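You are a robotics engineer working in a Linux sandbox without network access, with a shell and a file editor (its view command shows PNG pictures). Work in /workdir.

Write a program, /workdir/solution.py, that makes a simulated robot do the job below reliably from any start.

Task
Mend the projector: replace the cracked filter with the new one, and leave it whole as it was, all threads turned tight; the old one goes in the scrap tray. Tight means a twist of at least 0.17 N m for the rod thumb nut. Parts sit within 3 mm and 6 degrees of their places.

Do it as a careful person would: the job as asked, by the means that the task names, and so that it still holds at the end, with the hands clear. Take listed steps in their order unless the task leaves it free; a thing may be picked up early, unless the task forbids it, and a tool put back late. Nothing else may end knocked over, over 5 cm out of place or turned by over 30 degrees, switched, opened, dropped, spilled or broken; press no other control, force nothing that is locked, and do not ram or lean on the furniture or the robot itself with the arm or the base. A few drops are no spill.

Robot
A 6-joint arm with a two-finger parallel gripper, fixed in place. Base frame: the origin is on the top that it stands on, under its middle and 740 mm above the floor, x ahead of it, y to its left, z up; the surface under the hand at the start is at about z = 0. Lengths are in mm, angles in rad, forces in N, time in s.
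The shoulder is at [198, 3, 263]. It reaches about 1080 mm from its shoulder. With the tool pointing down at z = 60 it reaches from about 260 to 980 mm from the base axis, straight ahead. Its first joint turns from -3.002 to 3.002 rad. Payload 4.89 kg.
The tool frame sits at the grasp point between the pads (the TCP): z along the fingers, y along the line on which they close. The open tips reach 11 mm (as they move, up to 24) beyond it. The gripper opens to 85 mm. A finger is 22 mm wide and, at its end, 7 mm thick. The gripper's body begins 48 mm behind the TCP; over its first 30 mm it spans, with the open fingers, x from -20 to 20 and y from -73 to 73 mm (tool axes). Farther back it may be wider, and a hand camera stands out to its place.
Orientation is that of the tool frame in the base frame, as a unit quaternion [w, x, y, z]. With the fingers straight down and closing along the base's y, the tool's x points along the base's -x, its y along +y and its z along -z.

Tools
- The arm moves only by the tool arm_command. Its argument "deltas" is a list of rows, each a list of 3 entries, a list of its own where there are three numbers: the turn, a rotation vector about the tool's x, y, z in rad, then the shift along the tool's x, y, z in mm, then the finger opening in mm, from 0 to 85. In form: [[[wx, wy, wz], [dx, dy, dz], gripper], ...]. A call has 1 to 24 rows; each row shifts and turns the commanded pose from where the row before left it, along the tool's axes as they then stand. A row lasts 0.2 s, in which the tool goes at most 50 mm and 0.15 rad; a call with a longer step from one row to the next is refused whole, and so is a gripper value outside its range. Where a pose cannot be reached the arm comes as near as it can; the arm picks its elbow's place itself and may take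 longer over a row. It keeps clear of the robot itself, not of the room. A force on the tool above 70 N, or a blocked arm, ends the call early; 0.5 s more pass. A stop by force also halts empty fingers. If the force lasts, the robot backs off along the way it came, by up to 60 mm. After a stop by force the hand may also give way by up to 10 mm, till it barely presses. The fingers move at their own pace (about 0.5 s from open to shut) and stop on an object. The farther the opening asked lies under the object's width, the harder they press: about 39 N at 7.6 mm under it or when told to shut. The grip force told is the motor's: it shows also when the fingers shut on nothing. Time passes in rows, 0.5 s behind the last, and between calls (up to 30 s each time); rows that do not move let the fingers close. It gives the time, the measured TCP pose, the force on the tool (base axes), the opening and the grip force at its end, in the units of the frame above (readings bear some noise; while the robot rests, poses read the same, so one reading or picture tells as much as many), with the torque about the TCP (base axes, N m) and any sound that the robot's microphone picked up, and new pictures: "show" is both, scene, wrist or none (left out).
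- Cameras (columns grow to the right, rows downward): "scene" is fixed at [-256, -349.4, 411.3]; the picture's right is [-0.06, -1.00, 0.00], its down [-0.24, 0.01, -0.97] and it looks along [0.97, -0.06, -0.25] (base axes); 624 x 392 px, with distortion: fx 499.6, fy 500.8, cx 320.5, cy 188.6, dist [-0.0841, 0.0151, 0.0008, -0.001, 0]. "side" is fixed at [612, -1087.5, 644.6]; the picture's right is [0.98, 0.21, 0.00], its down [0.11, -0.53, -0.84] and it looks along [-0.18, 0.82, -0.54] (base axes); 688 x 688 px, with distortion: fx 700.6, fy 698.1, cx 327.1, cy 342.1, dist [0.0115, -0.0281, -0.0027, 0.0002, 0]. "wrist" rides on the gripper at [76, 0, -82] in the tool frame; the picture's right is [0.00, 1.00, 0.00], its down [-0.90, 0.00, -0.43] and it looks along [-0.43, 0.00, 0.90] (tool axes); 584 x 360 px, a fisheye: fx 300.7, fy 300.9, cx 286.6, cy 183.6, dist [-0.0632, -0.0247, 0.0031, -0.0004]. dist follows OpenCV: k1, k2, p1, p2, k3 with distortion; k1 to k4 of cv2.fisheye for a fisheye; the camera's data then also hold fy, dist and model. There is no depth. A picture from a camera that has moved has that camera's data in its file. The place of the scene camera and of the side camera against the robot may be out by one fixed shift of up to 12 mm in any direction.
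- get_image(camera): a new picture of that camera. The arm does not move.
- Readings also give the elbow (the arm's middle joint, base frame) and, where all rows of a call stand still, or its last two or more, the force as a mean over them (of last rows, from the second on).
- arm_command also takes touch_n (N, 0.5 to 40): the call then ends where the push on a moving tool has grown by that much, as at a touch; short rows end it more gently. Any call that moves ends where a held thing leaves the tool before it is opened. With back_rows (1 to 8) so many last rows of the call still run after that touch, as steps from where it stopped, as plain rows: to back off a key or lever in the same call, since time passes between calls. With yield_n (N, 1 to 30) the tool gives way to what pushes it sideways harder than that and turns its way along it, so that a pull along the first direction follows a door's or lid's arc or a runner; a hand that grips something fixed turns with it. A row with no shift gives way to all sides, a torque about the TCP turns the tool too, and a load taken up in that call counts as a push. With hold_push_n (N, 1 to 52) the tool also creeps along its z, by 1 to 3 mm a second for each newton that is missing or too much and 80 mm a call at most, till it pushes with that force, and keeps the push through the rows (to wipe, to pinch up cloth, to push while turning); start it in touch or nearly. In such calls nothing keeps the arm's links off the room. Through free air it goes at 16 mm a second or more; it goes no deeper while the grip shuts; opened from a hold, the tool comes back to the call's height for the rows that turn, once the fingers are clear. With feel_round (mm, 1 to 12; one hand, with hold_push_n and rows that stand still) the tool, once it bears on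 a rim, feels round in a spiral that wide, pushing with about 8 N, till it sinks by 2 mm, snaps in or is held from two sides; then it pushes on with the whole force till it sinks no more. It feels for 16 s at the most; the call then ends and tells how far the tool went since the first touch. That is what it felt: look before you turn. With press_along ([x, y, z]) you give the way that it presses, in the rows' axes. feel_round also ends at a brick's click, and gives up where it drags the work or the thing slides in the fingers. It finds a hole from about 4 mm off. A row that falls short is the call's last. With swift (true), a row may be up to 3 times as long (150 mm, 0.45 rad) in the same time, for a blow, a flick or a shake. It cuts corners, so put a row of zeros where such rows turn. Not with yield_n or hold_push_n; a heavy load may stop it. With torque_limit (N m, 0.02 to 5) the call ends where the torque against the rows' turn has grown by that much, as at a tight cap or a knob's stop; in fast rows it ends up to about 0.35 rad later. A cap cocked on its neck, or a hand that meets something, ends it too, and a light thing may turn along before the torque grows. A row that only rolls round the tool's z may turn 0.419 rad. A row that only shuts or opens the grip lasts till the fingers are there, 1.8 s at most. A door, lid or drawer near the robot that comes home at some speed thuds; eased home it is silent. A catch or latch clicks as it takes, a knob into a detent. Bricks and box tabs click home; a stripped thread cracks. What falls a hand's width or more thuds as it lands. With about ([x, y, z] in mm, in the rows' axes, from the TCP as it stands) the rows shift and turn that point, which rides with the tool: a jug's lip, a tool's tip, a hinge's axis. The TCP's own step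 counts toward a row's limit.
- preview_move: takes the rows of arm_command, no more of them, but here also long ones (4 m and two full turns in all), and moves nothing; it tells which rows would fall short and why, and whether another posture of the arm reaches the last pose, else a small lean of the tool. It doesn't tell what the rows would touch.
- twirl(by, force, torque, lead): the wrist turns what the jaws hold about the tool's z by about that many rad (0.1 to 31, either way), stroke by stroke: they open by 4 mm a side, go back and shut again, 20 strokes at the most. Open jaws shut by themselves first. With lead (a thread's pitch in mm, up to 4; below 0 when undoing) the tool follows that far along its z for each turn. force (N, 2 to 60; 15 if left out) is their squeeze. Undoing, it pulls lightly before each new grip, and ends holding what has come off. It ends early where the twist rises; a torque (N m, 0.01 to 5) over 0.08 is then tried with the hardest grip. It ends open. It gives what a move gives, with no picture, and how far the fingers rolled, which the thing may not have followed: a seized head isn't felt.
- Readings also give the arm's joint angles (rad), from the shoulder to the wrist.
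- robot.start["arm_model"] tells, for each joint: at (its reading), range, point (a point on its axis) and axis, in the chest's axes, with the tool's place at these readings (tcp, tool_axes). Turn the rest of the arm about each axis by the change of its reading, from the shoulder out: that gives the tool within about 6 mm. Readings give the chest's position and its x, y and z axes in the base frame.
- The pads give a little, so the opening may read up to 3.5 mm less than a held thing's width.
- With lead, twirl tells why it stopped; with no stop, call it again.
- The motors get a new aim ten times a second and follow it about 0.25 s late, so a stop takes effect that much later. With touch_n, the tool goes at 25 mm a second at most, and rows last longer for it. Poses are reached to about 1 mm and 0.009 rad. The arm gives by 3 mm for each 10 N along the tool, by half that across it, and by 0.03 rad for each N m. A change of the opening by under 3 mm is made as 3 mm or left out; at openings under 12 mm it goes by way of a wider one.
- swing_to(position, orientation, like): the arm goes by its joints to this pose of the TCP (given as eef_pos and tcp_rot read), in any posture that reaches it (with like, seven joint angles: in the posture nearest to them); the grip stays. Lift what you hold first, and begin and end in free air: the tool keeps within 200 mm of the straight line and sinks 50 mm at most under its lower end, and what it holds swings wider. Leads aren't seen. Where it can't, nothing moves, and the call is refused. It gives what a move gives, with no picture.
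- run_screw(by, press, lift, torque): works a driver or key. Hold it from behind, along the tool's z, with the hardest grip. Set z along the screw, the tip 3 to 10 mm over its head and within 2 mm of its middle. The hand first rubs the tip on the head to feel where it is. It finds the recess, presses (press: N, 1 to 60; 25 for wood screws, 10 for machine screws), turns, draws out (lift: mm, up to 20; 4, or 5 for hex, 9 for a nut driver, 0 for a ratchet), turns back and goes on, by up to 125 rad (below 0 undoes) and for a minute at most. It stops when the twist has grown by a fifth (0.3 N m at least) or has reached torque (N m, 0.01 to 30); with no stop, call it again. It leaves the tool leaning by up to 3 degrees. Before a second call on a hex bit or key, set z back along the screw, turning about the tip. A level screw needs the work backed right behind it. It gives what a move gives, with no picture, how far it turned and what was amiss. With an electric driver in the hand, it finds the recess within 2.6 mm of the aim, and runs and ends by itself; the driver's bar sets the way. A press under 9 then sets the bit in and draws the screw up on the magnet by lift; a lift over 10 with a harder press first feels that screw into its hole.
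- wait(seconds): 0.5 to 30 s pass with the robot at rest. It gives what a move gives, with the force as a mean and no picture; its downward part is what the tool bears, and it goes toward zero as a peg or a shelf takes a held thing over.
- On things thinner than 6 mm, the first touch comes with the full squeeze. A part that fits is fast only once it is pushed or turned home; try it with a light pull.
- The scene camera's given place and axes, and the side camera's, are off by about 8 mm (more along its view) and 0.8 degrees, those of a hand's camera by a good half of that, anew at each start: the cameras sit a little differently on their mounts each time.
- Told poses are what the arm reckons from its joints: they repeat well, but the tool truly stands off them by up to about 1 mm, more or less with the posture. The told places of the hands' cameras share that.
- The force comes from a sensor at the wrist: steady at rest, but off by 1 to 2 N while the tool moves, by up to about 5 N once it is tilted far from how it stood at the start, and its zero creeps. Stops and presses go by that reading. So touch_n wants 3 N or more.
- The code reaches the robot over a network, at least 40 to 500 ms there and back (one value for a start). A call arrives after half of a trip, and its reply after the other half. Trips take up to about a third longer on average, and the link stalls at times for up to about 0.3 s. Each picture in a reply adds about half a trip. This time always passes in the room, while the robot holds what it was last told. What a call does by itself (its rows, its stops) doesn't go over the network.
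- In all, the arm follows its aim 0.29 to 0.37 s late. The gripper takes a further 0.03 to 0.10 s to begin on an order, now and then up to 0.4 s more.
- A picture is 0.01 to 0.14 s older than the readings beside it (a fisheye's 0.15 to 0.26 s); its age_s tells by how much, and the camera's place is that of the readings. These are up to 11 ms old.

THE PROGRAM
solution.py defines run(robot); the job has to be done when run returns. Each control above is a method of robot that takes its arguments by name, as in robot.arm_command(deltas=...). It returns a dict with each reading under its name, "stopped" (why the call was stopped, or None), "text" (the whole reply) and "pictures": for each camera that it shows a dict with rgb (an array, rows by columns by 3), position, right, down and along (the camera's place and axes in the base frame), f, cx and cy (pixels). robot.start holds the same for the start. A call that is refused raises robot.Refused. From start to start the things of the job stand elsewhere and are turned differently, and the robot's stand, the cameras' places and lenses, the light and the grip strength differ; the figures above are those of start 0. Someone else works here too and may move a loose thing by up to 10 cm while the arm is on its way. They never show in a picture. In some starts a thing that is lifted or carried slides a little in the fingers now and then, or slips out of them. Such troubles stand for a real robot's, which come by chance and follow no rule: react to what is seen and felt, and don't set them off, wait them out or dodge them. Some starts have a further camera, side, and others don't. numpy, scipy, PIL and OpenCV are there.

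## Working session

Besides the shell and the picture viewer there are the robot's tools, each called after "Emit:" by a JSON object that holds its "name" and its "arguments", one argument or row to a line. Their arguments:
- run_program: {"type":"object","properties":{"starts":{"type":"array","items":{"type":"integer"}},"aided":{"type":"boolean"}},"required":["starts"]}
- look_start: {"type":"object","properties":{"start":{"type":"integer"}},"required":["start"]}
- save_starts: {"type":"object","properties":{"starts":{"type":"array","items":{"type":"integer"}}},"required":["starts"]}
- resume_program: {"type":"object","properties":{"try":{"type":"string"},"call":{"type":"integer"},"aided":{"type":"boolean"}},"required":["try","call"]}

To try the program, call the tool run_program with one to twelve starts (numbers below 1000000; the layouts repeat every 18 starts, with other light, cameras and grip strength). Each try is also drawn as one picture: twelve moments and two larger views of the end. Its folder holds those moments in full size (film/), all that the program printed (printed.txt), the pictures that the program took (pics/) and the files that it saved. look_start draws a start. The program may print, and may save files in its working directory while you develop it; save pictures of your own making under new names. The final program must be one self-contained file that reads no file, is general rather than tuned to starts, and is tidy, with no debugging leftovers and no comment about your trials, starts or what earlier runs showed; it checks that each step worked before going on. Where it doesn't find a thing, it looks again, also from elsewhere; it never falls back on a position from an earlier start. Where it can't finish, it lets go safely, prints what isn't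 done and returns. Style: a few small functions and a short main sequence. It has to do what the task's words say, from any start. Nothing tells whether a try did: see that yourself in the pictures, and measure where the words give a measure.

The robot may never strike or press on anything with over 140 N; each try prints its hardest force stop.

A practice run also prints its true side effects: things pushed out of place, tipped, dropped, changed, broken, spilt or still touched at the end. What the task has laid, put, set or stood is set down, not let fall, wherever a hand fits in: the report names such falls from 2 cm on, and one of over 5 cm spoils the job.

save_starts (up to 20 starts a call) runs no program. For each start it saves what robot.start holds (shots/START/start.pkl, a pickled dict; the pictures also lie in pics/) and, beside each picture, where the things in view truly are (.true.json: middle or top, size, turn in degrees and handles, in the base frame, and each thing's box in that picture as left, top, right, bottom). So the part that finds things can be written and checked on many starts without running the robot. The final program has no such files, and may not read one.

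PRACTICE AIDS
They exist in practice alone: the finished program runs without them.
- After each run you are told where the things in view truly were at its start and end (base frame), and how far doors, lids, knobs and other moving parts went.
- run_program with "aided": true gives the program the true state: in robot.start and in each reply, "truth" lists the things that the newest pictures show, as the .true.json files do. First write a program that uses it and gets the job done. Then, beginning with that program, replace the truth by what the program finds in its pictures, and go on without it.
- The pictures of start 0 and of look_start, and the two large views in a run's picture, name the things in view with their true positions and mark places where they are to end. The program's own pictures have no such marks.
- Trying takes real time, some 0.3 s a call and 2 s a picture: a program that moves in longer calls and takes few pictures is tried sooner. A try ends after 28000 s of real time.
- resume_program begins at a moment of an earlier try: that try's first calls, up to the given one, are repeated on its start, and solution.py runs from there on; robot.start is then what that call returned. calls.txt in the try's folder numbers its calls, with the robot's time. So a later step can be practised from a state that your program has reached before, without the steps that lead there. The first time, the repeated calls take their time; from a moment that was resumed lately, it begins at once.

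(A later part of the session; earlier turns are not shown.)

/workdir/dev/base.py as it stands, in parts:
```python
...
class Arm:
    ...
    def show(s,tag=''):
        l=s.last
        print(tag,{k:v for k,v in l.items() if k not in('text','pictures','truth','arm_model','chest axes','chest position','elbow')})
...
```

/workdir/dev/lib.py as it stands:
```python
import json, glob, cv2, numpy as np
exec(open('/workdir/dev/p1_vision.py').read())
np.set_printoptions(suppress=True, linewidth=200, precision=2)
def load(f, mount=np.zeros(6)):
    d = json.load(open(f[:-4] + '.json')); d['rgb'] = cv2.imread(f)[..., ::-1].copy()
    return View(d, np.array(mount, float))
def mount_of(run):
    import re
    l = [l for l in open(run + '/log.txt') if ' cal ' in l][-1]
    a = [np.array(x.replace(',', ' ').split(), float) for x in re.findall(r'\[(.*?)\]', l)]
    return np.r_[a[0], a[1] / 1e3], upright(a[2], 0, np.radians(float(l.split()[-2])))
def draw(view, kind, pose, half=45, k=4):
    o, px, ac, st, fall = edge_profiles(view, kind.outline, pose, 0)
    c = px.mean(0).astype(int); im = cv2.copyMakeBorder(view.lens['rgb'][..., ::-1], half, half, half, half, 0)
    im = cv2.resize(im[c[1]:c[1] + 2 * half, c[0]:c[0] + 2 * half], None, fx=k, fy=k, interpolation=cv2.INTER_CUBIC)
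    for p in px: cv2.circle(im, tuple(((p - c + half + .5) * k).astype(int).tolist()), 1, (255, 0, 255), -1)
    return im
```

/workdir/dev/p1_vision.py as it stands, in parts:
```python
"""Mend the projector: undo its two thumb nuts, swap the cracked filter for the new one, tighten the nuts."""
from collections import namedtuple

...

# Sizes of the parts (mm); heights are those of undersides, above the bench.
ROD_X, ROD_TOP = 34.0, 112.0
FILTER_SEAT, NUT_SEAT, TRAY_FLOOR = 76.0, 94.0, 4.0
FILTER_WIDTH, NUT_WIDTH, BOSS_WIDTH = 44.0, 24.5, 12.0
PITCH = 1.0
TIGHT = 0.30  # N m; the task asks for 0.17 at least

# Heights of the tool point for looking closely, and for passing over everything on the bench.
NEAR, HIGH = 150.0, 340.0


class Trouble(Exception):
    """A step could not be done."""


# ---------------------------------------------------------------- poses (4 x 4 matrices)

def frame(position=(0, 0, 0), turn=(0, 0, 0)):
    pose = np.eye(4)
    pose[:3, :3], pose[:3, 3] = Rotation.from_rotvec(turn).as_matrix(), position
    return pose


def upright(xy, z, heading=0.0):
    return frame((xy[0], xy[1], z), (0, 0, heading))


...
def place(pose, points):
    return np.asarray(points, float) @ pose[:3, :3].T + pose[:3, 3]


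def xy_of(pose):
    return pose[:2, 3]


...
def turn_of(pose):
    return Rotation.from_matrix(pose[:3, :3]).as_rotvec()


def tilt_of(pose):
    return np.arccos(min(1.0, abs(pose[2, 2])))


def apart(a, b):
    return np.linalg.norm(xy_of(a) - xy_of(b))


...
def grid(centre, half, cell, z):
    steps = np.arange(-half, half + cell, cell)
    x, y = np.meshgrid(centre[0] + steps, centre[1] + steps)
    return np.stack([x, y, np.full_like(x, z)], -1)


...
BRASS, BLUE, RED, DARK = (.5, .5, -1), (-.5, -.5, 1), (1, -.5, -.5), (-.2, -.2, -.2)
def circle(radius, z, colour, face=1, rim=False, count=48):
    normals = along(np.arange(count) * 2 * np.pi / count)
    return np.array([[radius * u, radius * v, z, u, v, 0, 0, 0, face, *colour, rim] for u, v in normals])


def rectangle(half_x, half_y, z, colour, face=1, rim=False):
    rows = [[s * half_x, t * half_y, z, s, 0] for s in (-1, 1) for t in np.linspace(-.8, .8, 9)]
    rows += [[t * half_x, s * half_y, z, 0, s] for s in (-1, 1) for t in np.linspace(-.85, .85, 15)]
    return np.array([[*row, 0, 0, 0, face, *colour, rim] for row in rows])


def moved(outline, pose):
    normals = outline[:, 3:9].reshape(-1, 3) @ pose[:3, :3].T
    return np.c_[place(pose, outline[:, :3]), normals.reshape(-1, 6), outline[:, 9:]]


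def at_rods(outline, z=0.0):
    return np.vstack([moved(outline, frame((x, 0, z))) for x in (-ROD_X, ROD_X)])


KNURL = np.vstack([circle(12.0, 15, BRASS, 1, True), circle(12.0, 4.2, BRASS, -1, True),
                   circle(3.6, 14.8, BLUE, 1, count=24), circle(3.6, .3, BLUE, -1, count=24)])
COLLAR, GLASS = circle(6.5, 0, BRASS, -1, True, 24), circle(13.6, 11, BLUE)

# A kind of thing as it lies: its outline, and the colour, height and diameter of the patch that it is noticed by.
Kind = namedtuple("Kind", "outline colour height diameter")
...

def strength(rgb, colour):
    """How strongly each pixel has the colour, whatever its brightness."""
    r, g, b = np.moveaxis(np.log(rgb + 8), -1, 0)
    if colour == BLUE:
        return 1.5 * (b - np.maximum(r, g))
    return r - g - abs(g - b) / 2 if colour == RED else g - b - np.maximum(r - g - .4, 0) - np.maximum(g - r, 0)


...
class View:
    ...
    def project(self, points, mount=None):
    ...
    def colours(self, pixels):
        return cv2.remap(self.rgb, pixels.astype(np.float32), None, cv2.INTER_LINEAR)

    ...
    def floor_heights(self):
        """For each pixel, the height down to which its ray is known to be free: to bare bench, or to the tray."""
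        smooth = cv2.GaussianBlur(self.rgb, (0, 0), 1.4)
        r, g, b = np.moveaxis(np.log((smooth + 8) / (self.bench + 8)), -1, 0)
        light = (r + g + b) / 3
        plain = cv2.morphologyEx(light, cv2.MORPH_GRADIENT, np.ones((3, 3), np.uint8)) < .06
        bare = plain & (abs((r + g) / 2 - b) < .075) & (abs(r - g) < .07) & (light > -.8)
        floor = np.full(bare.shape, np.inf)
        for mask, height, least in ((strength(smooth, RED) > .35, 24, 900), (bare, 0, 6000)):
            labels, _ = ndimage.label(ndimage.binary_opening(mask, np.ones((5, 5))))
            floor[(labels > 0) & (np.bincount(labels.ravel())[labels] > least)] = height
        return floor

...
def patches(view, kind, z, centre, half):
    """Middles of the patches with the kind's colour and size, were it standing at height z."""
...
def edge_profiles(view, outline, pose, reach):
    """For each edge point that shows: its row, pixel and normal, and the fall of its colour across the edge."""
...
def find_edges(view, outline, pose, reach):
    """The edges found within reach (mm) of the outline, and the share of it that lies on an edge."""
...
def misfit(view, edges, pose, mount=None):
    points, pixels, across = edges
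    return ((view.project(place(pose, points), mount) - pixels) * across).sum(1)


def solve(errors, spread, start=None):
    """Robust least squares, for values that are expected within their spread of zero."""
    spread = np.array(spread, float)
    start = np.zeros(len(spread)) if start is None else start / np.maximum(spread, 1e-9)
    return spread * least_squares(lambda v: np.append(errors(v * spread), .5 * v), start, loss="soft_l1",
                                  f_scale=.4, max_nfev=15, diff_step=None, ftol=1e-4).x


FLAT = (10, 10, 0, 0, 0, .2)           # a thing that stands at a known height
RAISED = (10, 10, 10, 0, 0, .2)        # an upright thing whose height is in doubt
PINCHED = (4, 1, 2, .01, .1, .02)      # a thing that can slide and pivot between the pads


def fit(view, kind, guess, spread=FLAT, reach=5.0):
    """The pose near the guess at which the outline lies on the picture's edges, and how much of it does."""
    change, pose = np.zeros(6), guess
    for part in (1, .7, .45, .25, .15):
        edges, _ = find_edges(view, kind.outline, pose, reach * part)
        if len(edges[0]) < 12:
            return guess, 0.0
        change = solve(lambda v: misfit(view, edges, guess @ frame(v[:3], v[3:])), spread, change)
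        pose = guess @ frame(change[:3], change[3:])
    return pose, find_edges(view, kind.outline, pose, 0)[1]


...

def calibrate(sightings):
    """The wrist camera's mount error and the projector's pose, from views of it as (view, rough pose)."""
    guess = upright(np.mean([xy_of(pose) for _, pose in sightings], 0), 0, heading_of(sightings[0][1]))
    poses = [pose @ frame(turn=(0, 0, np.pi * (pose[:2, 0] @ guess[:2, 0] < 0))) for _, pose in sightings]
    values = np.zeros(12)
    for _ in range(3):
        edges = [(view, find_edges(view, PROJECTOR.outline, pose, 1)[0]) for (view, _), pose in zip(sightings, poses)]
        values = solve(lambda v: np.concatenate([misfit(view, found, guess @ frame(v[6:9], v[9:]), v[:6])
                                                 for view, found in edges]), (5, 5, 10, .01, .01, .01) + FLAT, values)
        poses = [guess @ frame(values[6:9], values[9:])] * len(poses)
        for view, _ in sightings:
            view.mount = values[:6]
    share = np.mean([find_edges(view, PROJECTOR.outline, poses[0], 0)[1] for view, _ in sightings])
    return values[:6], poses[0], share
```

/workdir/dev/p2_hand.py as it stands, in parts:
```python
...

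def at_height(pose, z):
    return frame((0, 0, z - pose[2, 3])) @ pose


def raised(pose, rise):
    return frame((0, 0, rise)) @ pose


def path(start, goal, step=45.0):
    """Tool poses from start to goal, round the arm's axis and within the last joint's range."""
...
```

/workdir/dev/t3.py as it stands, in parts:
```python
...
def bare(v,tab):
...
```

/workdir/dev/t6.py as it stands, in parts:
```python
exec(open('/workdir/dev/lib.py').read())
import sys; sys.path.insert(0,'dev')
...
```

View /tmp/m.png

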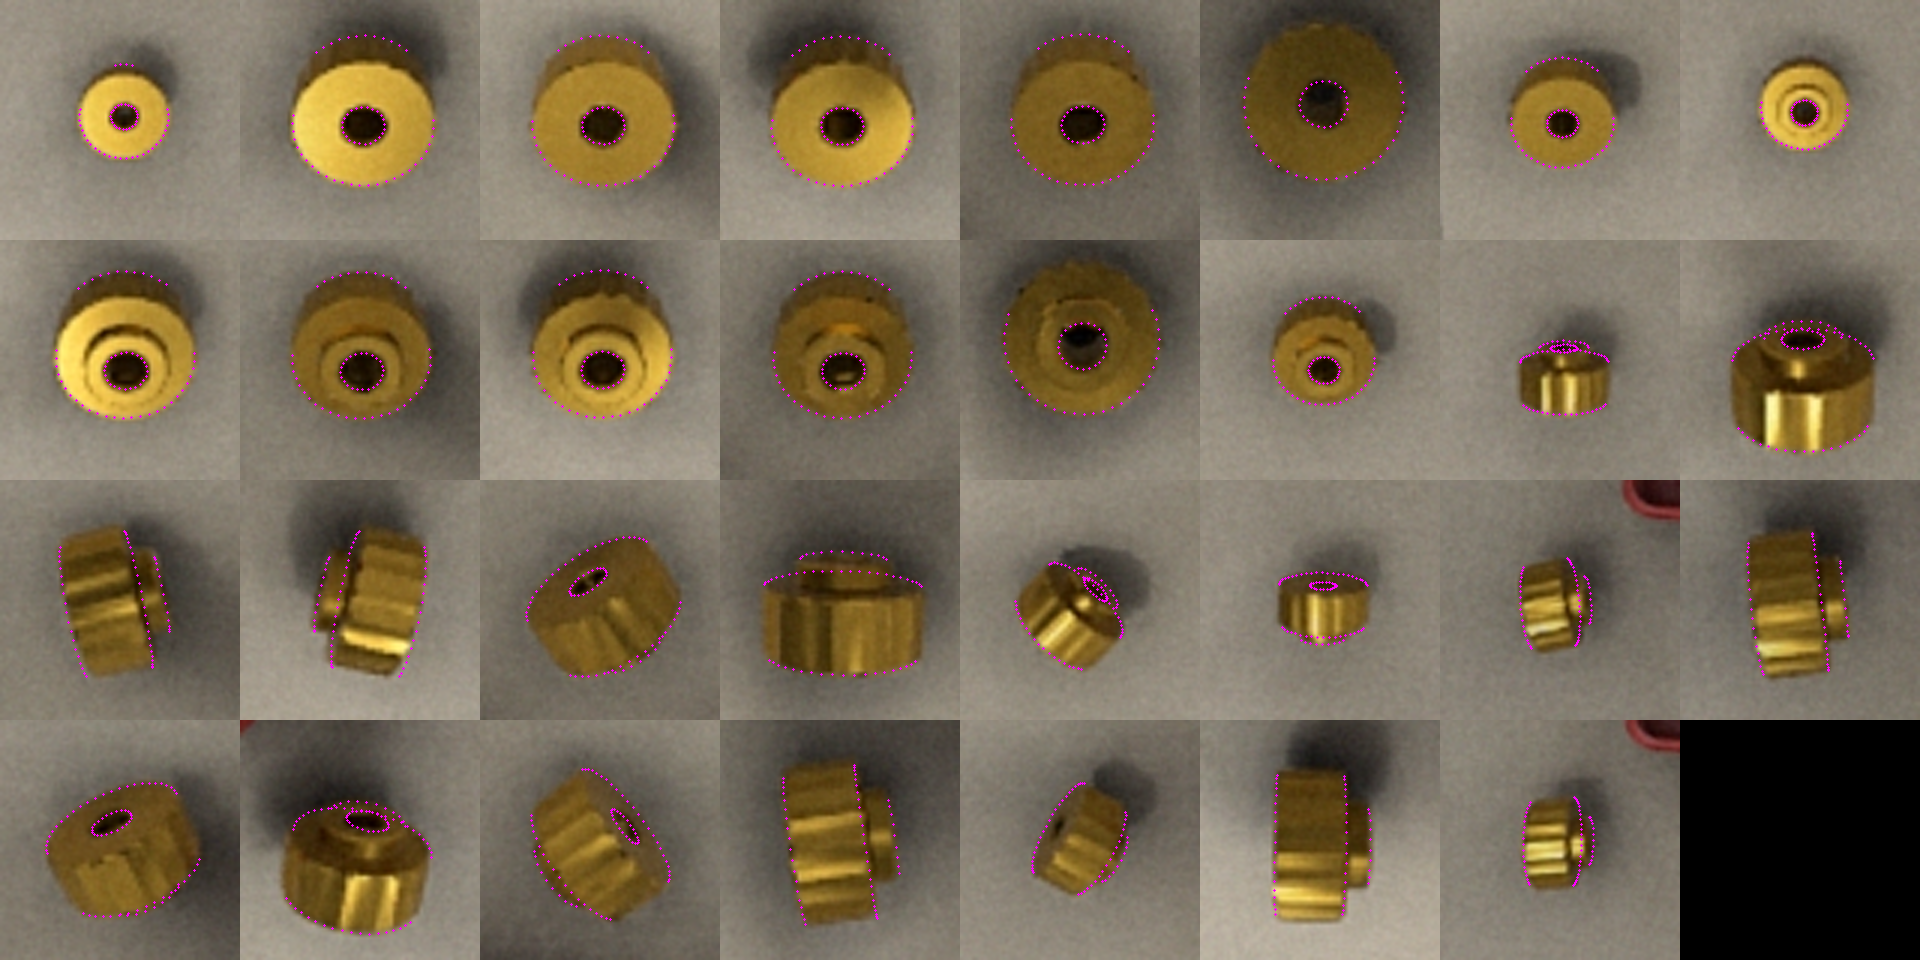

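```bash
cd /workdir; python3 - <<'EOF'
s=open('dev/p1_vision.py').read()
a=s.index("# A kind of thing as it lies")
b=s.index("def strength(")
s=s[:a]+'''# A kind of thing as it lies: its outline; the colour, height and diameter of the patch that it is noticed by;
# the turn after which it looks the same again; and the share of its outline that a picture has to show.
Kind = namedtuple("Kind", "outline colour height diameter period least")
NUT = Kind(KNURL, BRASS, 9, 27, 0, .65)
NUT_UPSIDE_DOWN = Kind(moved(KNURL, frame((0, 0, 15), (np.pi, 0, 0))), BRASS, 6, 27, 0, .65)
NUT_ON_SIDE = Kind(moved(np.vstack([KNURL, COLLAR]), frame((-9.5, 0, 12.2), (0, np.pi / 2, 0))),
                   BRASS, 12, 23, 2 * np.pi, .45)
FILTER = Kind(np.vstack([GLASS, rectangle(42, 22, 11.5, BLUE), at_rods(circle(3.6, 18, DARK, count=24))]),
              BLUE, 11, 27, np.pi, .6)
TRAY = Kind(np.vstack([rectangle(62.5, 47.5, 22, RED, 1, True), rectangle(62.5, 47.5, 0, RED, -1, True)]),
            RED, 12, 128, np.pi, .4)
PROJECTOR = Kind(np.vstack([moved(GLASS, frame((0, 0, FILTER_SEAT))), at_rods(KNURL, NUT_SEAT)]),
                 BLUE, FILTER_SEAT + 11, 27, np.pi, .75)

Thing = namedtuple("Thing", "share kind pose")


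'''+s[b:]
a=s.index("def fit(view")
b=s.index("def calibrate(")
s=s[:a]+'''def fit(view, kind, guess, spread=FLAT):
    """The thing near the guess whose outline lies best on the picture's edges."""
    change, pose = np.zeros(6), guess
    for part in (1, .7, .45, .25, .15):
        edges, _ = find_edges(view, kind.outline, pose, max(5, kind.diameter / 10) * part)
        if len(edges[0]) < 12:
            return Thing(0.0, kind, guess)
        change = solve(lambda v: misfit(view, edges, guess @ frame(v[:3], v[3:])), spread, change)
        pose = guess @ frame(change[:3], change[3:])
    return Thing(find_edges(view, kind.outline, pose, 0)[1], kind, pose)


def best(things):
    """The best match among them; None if none is good enough."""
    return max((thing for thing in things if thing and thing.share > thing.kind.least),
               key=lambda thing: thing.share, default=None)


def match(view, kind, xy, z, spread=FLAT):
    """The thing of this kind that stands about here, however it is turned; None if there is none."""
    def contrast(pose):
        fall = edge_profiles(view, kind.outline, pose, kind.diameter / 10)[-1]
        return np.sqrt(np.maximum(fall.max(1), 0)).sum() / max(len(fall), 30)

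    guesses = [upright(xy, z, turn) for turn in np.arange(0, kind.period + .01, .1)]
    return best(fit(view, kind, guess, spread) for guess in sorted(guesses, key=contrast)[-4:])


def is_cracked(view, pose):
    """Whether pale lines run across the blue glass of the filter at this pose."""
    points = grid((0, 0), 11.5, .5, 11)
    red, _, blue = np.moveaxis(view.colours(view.project(place(pose, points))), -1, 0)
    lines = ndimage.white_tophat(ndimage.gaussian_filter(red, 1.5), 11) / blue.mean()
    return np.percentile(lines[np.hypot(points[..., 0], points[..., 1]) < 10], 90)


'''+s[b:]
open('dev/p1_vision.py','w').write(s)
EOF
cat > dev/t7.py <<'EOF'
exec(open('/workdir/dev/lib.py').read())
import sys,time
for run in sys.argv[1:]:
    m,proj=mount_of(run); res={}
    for f in sorted(glob.glob(run+'/pics/*wrist.png'))[1:]:
        v=load(f,m)
        for z in (0,76):
            for mid in patches(v,FILTER,z,xy_of(proj),450 if z==0 else 25):
                t=match(v,FILTER,mid,z)
                if t: res.setdefault((z,*np.round(xy_of(t.pose)/30).astype(int)*30),[]).append(f"{f[-13:-10]}:{np.linalg.norm(v.origin-t.pose[:3,3]):.0f}mm {t.share:.2f} {is_cracked(v,t.pose):.3f}")
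    print(run)
    for k,r in res.items(): print('  ',[int(x) for x in k],' | '.join(r))
EOF
export OMP_NUM_THREADS=1; (python3 dev/t7.py runs/005_start0 runs/005_start1 runs/005_start5 > /tmp/a.txt &  python3 dev/t7.py runs/005_start10 runs/005_start11 runs/005_start17 > /tmp/b.txt; wait); cat /tmp/a.txt /tmp/b.txt
```

```text
runs/005_start0
   [0, 540, -510] 003:481mm 1.00 0.009 | 006:396mm 0.99 0.011 | 009:329mm 0.96 0.011 | 011:376mm 0.99 0.005 | 014:377mm 0.97 0.003 | 016:327mm 0.71 0.013 | 019:325mm 1.00 0.011 | 083:316mm 0.98 0.012 | 094:360mm 0.92 0.010 | 098:268mm 0.99 0.014 | 110:263mm 1.00 0.018 | 115:170mm 0.98 0.029
   [76, 510, -300] 003:394mm 0.65 0.194 | 006:240mm 0.67 0.328 | 072:168mm 0.65 0.505 | 133:223mm 0.72 0.016 | 138:142mm 0.72 0.013 | 145:222mm 0.75 0.022 | 150:192mm 0.60 0.008 | 175:290mm 0.64 0.182
   [0, 690, -360] 110:330mm 0.94 0.264
   [0, 690, -390] 133:383mm 0.95 0.150 | 138:315mm 0.61 0.141 | 145:381mm 0.94 0.185 | 175:478mm 0.71 0.104 | 200:366mm 0.85 0.146
runs/005_start1
   [0, 360, -240] 004:472mm 1.00 0.008 | 007:391mm 0.99 0.003 | 009:339mm 0.98 0.005 | 015:372mm 0.99 0.003 | 017:314mm 0.88 0.004 | 048:281mm 0.99 0.003 | 098:340mm 0.97 0.001 | 102:283mm 1.00 0.002 | 113:264mm 0.99 0.003 | 119:170mm 0.94 0.006
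   [76, 420, -60] 004:403mm 0.76 0.226 | 007:246mm 0.61 0.396 | 073:167mm 0.62 0.444 | 153:168mm 0.61 0.003 | 169:241mm 0.73 0.004
   [0, 570, -120] 113:375mm 0.97 0.213 | 140:301mm 0.99 0.297 | 145:214mm 0.67 0.390 | 163:318mm 0.93 0.275 | 169:414mm 0.98 0.132 | 173:352mm 0.92 0.139 | 181:370mm 0.92 0.206 | 191:367mm 0.90 0.196
runs/005_start5
   [0, 90, -390] 004:475mm 0.98 0.009 | 007:402mm 0.99 0.006 | 010:350mm 0.97 0.009 | 015:387mm 0.98 0.010 | 043:283mm 0.99 0.012 | 082:275mm 0.99 0.012 | 093:356mm 0.98 0.011 | 108:265mm 1.00 0.016 | 113:170mm 0.90 0.020
   [76, 270, -270] 007:244mm 0.66 0.376 | 024:166mm 0.60 0.447 | 071:168mm 0.64 0.450 | 145:168mm 0.72 0.011 | 160:222mm 0.75 0.017
   [0, 210, -450] 108:312mm 0.95 0.282 | 120:389mm 1.00 0.243 | 145:317mm 0.60 0.286 | 155:300mm 0.99 0.305 | 160:329mm 0.74 0.276 | 171:280mm 0.70 0.329 | 178:346mm 0.99 0.249
runs/005_start10
   [0, 180, -660] 003:574mm 0.92 0.007 | 006:459mm 0.90 0.004 | 009:327mm 0.98 0.006 | 011:415mm 0.87 0.001 | 014:417mm 0.86 0.005 | 016:427mm 0.91 0.002 | 019:426mm 0.85 0.004 | 021:340mm 0.99 0.008 | 023:373mm 0.95 0.005 | 093:424mm 0.88 0.006 | 097:286mm 0.98 0.008 | 109:265mm 1.00 0.009 | 114:170mm 0.97 0.008
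   [76, 150, -390] 006:245mm 0.64 0.376 | 068:170mm 0.65 0.483 | 080:374mm 0.90 0.183
runs/005_start11
   [0, 330, -300] 005:512mm 1.00 0.009 | 007:344mm 1.00 0.011 | 015:262mm 0.99 0.012 | 017:313mm 0.99 0.013 | 020:313mm 0.75 0.008 | 022:306mm 0.95 0.012 | 024:293mm 0.96 0.011 | 043:302mm 0.94 0.014 | 069:287mm 0.97 0.012 | 083:283mm 0.99 0.015 | 096:284mm 0.99 0.012 | 112:265mm 1.00 0.016 | 116:170mm 0.93 0.008
   [76, 210, -270] 005:402mm 0.70 0.258 | 007:246mm 0.62 0.375 | 024:164mm 0.62 0.496 | 069:168mm 0.71 0.530 | 137:208mm 0.63 0.020 | 150:168mm 0.60 0.007 | 163:164mm 0.62 0.013 | 168:369mm 0.65 0.015 | 197:228mm 0.62 0.014 | 212:227mm 0.62 0.013
   [0, 270, -450] 112:327mm 0.98 0.266 | 137:311mm 0.98 0.313 | 141:224mm 0.86 0.337 | 163:319mm 0.93 0.253 | 168:495mm 0.99 0.119 | 173:382mm 0.94 0.234 | 182:400mm 0.98 0.209 | 188:331mm 0.99 0.276 | 197:372mm 0.98 0.231 | 203:316mm 0.99 0.289 | 212:371mm 0.98 0.236 | 218:325mm 0.99 0.276 | 227:384mm 0.97 0.230 | 234:319mm 0.99 0.285
runs/005_start17
   [0, 930, 150] 003:606mm 0.98 0.002 | 006:478mm 0.97 0.006 | 008:342mm 0.97 0.002 | 011:435mm 0.94 0.000 | 014:436mm 0.93 0.000 | 016:452mm 0.98 0.005 | 019:449mm 0.86 0.002 | 021:360mm 0.99 0.009 | 023:395mm 0.95 0.006 | 102:448mm 1.00 0.003 | 117:273mm 0.99 0.013 | 124:170mm 0.91 0.010
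   [76, 630, 120] 003:397mm 0.68 0.200 | 006:244mm 0.67 0.451 | 076:170mm 0.60 0.515 | 088:198mm 0.74 0.397
```

```bash
cd /workdir; python3 - <<'EOF'
s=open('dev/p1_vision.py').read()
s=s.replace("    return np.percentile(lines[np.hypot(points[..., 0], points[..., 1]) < 10], 90)","    return np.percentile(lines[np.hypot(points[..., 0], points[..., 1]) < 10], 90) > .06")
s=s.replace("from collections import namedtuple","from collections import deque, namedtuple")
a=s.index("# Sizes of the parts")
b=s.index("# ---------------------------------------------------------------- poses")
s=s[:a]+'''# Sizes of the parts (mm); heights are those of undersides, above the bench.
ROD_X, ROD_TOP, THREAD_START = 34.0, 112.0, 100.0
FILTER_SEAT, NUT_SEAT, TRAY_FLOOR = 76.0, 94.0, 4.0
FILTER_WIDTH, NUT_WIDTH, PITCH = 44.0, 24.5, 1.0
TIGHT = 0.30  # N m; the task asks for 0.17 at least

# Heights of the tool point for passing over the projector, and over everything on the bench.
NEAR, HIGH = 155.0, 340.0


class Setback(Exception):
    """A move went wrong, and the step is to be tried again."""


class Trouble(Exception):
    """A step cannot be done."""


'''+s[b:]
s=s.replace('''def tilt_of(pose):
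    return np.arccos(min(1.0, abs(pose[2, 2])))


''','''def at_height(pose, z):
    return frame((0, 0, z - pose[2, 3])) @ pose


def raised(pose, rise):
    return frame((0, 0, rise)) @ pose


''')
s=s.replace("NUT = Kind(KNURL, BRASS, 9, 27, 0, .65)","NUT = Kind(KNURL, BRASS, 9, 25, 0, .65)").replace("BRASS, 6, 27, 0, .65)","BRASS, 9, 25, 0, .65)").replace("BRASS, 12, 23, 2 * np.pi, .45)","BRASS, 9, 25, 2 * np.pi, .45)")
s=s.replace('''TRAY = Kind(''','''FITTED_FILTER = Kind(GLASS, BLUE, 11, 27, 0, .7)
TRAY = Kind(''')
s=s.replace('''PINCHED = (4, 1, 2, .01, .1, .02)      # a thing that can slide and pivot between the pads''','''THREADED = (.5, .5, 5, 0, 0, 0)        # a thing somewhere along the rods
PINCHED = (4, 1, 2, 0, .1, .01)        # a thing that can slide and pivot between the pads''')
s=s.replace("floor = np.full(bare.shape, np.inf)","floor = np.full(bare.shape, np.inf, np.float32)")
open('dev/p1_vision.py','w').write(s)
EOF
cat > dev/t8.py <<'EOF'
exec(open('/workdir/dev/lib.py').read())
import sys,re
for run in sys.argv[1:]:
    m,proj=mount_of(run); print(run)
    for f in sorted(glob.glob(run+'/pics/*wrist.png'))[2:]:
        v=load(f,m); R=np.c_[v.axes[0]*0,v.axes[0],v.axes[0]*0]
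        y=v.axes[0]; z=(.9*v.axes[2]-.43*v.axes[1]); z/=np.linalg.norm(z); x=np.cross(y,z)
        tool=np.eye(4); tool[:3,:3]=np.c_[x,y,z]; tool[:3,3]=v.origin-76*x+82*z
        out=[]
        for name,kind,d in (('nut',NUT,26.4),('filter',FILTER,24.3)):
            t=best(fit(v,kind,tool@frame((dx,0,d),(np.pi,0,0)),PINCHED) for dx in (-5,0,5))
            if t:
                g=np.linalg.inv(tool@frame((0,0,d),(np.pi,0,0)))@t.pose
                out.append(f"HELD {name} {t.share:.2f} {g[:3,3]} {np.degrees(turn_of(g))}")
        if apart(tool,proj)<120 and tool[2,3]<260:
            for name,kind,seat,top in (('glass',FITTED_FILTER,raised(proj,76),37),('n0',NUT,proj@frame((-34,0,94)),13),('n1',NUT,proj@frame((34,0,94)),13)):
                t=max((fit(v,kind,raised(seat,r),THREADED) for r in range(0,top,6)),key=lambda t:t.share)
                out.append(f"{name} {t.share:.2f} {(t.pose-seat)[:3,3].round(1)}")
        if out: print(' ',f[-13:-10],' | '.join(out))
EOF
export OMP_NUM_THREADS=1; (python3 dev/t8.py runs/005_start0 runs/005_start1 runs/005_start5 > /tmp/a.txt &  python3 dev/t8.py runs/005_start10 runs/005_start11 runs/005_start17 > /tmp/b.txt; wait); cat /tmp/a.txt /tmp/b.txt | grep -v "^  0[012]"
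```

```text
runs/005_start0
  044 HELD nut 0.86 [-2.24  0.15 -0.31] [0.   2.34 0.  ] | glass 0.52 [ -7.3  11.9 -19.5] | n0 0.17 [-3.2  1.7  1.9] | n1 0.00 [0. 0. 0.]
  072 HELD nut 0.88 [-0.59  0.11 -0.6 ] [0.   3.02 0.01] | glass 1.00 [ 0.1 -0.1  0.2] | n0 0.25 [  3.6   3.7 -14.9] | n1 0.20 [-1.2  0.9  1.3]
  094 HELD filter 0.94 [-1.97  0.01 -1.4 ] [0.   1.41 0.33] | glass 0.56 [ 22.7 -19.6 -52.3] | n0 0.25 [ 3.4 -3.5  2.8] | n1 0.47 [  0.1  -0.1 -10.8]
  098 HELD filter 0.95 [-1.43  0.08 -0.84] [0.   0.92 0.25]
  124 HELD filter 0.89 [-2.76  0.04 -2.37] [-0.    1.75  0.16] | glass 0.38 [ 22.8 -19.  -49. ] | n0 0.07 [0.5 0.3 6.9] | n1 0.36 [-0.4  0.4 -7.4]
  158 HELD nut 0.98 [-1.1   0.   -0.89] [ 0.   -0.34 -0.  ] | glass 1.00 [ 0.  -0.2 -0.1] | n0 0.29 [ 0.5  0.3 15.5] | n1 0.14 [-0.2  3.6 22.9]
  169 glass 1.00 [ 0.  -0.2 -0.2] | n0 0.92 [ 0.2 -0.2 -0.3] | n1 0.15 [ 0.4  2.5 19.7]
  187 HELD nut 1.00 [-3.62  0.16 -1.09] [0.   1.07 0.01] | glass 0.38 [-23.   22.9  44.6] | n0 0.77 [ 1.2 -1.1 -1.1] | n1 0.16 [-6.2  6.5 17.4]
  200 glass 0.77 [ 0.4 -0.2 -0.6] | n0 0.60 [0.1 0.1 0.4] | n1 0.92 [ 0.3 -0.  -0.5]
runs/005_start1
  048 HELD nut 0.86 [-2.01  0.17 -2.32] [-0.    1.67  0.01] | glass 0.17 [ 1.2  1.1 21. ] | n0 0.11 [1.6 1.4 1. ] | n1 0.48 [-0.2  0.5  0.2]
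  073 HELD nut 0.86 [-1.28  0.11 -1.73] [0.   2.22 0.  ] | glass 1.00 [ 0.1 -0.   0.8] | n0 0.44 [  7.8   8.  -69.9] | n1 0.26 [ -8.8  15.8 -27.5]
  098 HELD filter 0.89 [-0.87  0.04 -1.35] [ 0.    0.91 -0.11] | glass 0.10 [-11.8   1.4  42.3] | n0 0.21 [-1.  -0.8  8.1] | n1 0.13 [-2.1  1.8 26. ]
  102 HELD filter 0.86 [-0.51  0.11 -0.92] [ 0.    0.41 -0.16]
  127 HELD filter 0.86 [-1.71 -0.03 -2.26] [-0.    0.94  0.08] | glass 0.25 [ 0.8  0.3 -5.6] | n0 0.12 [0.3 0.2 9.4] | n1 0.21 [  0.8  -0.6 -17.8]
  153 HELD nut 0.83 [-1.06  0.15 -1.67] [ 0.    2.27 -0.  ] | glass 1.00 [-0.3  0.1  0.3] | n0 0.23 [-2.   1.1 15.6] | n1 0.46 [  7.3   7.6 -69.1]
  163 glass 1.00 [-0.1 -0.   0.5] | n0 0.92 [ 0.2 -0.1 -0.1] | n1 0.50 [ 12.8  20.5 -70.5]
  181 HELD nut 0.91 [-1.84  0.03 -0.56] [-0.    1.04  0.  ] | glass 0.23 [ 0.7  1.3 30.5] | n0 0.45 [ 0.1 -0.6  0.1] | n1 0.17 [1.6 1.7 1.6]
  191 glass 0.77 [-0.1 -0.2 -0.1] | n0 0.82 [ 0.3 -0.4 -0.3] | n1 0.94 [ 0.2 -0.2 -0.2]
runs/005_start5
  043 HELD nut 0.83 [-1.66  0.06 -0.89] [-0.    2.22  0.01] | glass 0.15 [ 2.4 -0.1 21.5] | n0 0.22 [  2.5  15.9 -22.5] | n1 0.46 [ 0.4  0.8 -0.7]
  071 HELD nut 0.86 [-2.37  0.1  -0.97] [0.   4.39 0.02] | glass 1.00 [-0.  -0.3  0.9] | n0 0.21 [  4.8   1.6 -16.7] | n1 0.17 [ 3.3 -0.4  9.4]
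  093 HELD filter 0.88 [-2.01  0.04 -1.93] [ 0.    0.94 -0.08] | glass 0.17 [-5.2  6.5 39.1] | n0 0.25 [-0.  -3.8  3.4] | n1 0.30 [  0.6  -2.2 -25. ]
  097 HELD filter 0.90 [-1.52  0.08 -1.53] [-0.    0.34  0.13]
  120 HELD filter 0.78 [-0.53  0.04 -0.49] [ 0.    0.76 -0.18]
  145 HELD nut 0.97 [-3.18  0.01 -0.32] [ 0.    1.88 -0.  ] | glass 1.00 [0.2 0.4 0.7] | n0 0.22 [  4.4 -11.5 -13.6] | n1 0.22 [  7.1  -1.1 -39.3]
  155 glass 1.00 [-0.1 -0.2  0.8] | n0 0.19 [ 1.8 -0.9 -1.4] | n1 0.18 [-0.3 -0.5 13.4]
  160 glass 1.00 [-0.2  0.3  1. ] | n0 0.24 [0.  1.1 3.4] | n1 0.18 [ 0.1  1.9 -3.4]
  178 glass 0.71 [0.3 0.5 0.6] | n0 0.00 [0. 0. 0.] | n1 0.12 [-3.   8.7 19.6]
runs/005_start10
  044 HELD nut 0.88 [-1.82 -0.01 -1.9 ] [0.   1.92 0.  ] | glass 0.62 [  2.3   6.7 -11.9] | n0 0.17 [ 1.3 -0.4 -1.2] | n1 0.00 [0. 0. 0.]
  068 HELD nut 0.91 [-1.67 -0.06 -1.47] [ 0.    2.81 -0.  ] | glass 1.00 [-0.1  0.2  0.5] | n0 0.25 [ 0.9  0.2 17.8] | n1 0.22 [ 1.4 -0.  -2. ]
  093 HELD filter 0.77 [-1.92 -0.13 -1.28] [-0.    0.34  0.08] | glass 0.19 [ 0.2 -0.1 -1.9] | n0 0.24 [-0.8 -9.2 -5.3] | n1 0.21 [ 1.5  0.2 23.1]
  097 HELD filter 0.96 [-1.65 -0.13 -7.66] [0.   0.36 0.09]
  123 HELD filter 0.88 [-2.04 -0.04 -1.63] [0.   0.58 0.18] | glass 0.19 [ 1.3 -0.2 -4.9] | n0 0.18 [-1.   0.2  2.6] | n1 0.25 [ 0.2  9.3 17.9]
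runs/005_start11
  043 HELD nut 0.89 [-1.94  0.04 -0.38] [-0.    1.61  0.  ] | glass 0.27 [-0.7 10.8 26.3] | n0 0.23 [ 5.8 -0.   1.1] | n1 0.00 [0. 0. 0.]
  069 HELD nut 0.83 [-2.2   0.08 -2.35] [0.   3.2  0.01] | glass 1.00 [ 0.2 -0.  -0. ] | n0 0.28 [  7.3   0.7 -29.5] | n1 0.17 [4.9 1.8 1. ]
  096 HELD filter 0.87 [-2.2   0.   -1.71] [ 0.    1.02 -0.26] | glass 0.25 [-6.9 -0.3 31.3] | n0 0.21 [ 0.5 -4.6  2. ] | n1 0.22 [-0.2  2.   3.8]
  100 HELD filter 0.91 [-1.78  0.08 -1.25] [ 0.    0.68 -0.28]
  124 HELD filter 0.81 [-1.85 -0.13 -1.48] [ 0.    0.66 -0.26] | glass 0.23 [ 5.8 -0.1  0. ] | n0 0.18 [1.  0.2 2.6] | n1 0.21 [ 2.7  2.1 25.8]
  150 HELD nut 0.89 [-1.63  0.05 -0.89] [-0.    0.83  0.  ] | glass 1.00 [-0.4  0.2  0.1] | n0 0.22 [ 1.9  0.1 15. ] | n1 0.18 [ 0.4 -0.4 21.5]
  163 glass 1.00 [-0.2 -0.  -0.2] | n0 0.95 [ 0.1 -0.1 -0.2] | n1 0.31 [  9.6  -1.4 -35.4]
runs/005_start17
  047 HELD nut 0.91 [-2.76  0.22 -0.54] [ 0.    0.71 -0.  ] | glass 0.48 [ -5.9   2.  -12.2] | n0 0.23 [1.2 1.8 2.7] | n1 0.00 [0. 0. 0.]
  076 HELD nut 0.85 [-1.9   0.19 -0.65] [-0.   1.6 -0. ] | glass 1.00 [-0.3  0.1 -0.3] | n0 0.48 [  5.5  27.6 -76.3] | n1 0.23 [ 3.7  0.4 18. ]
  088 glass 1.00 [ 0.3 -0.4 -1.3] | n0 0.20 [0.2 0.6 0.1] | n1 0.23 [-5.2 -0.6  6.5]
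  102 HELD filter 0.87 [-1.7   0.21 -2.4 ] [ 0.    1.39 -0.07] | glass 0.46 [ 10.5  -3.3 -35.8] | n0 0.18 [ 6.1 -0.7 -3.9] | n1 0.22 [  40.3   -5.6 -106.6]
  106 HELD filter 0.89 [-1.27  0.21 -1.9 ] [-0.    0.91 -0.17] | glass 0.00 [0. 0. 0.] | n0 0.15 [ 0.1 -0.   1.4] | n1 0.00 [0. 0. 0.]
  130 HELD filter 0.78 [-2.61  0.29 -0.13] [-0.    0.73 -0.5 ]
```

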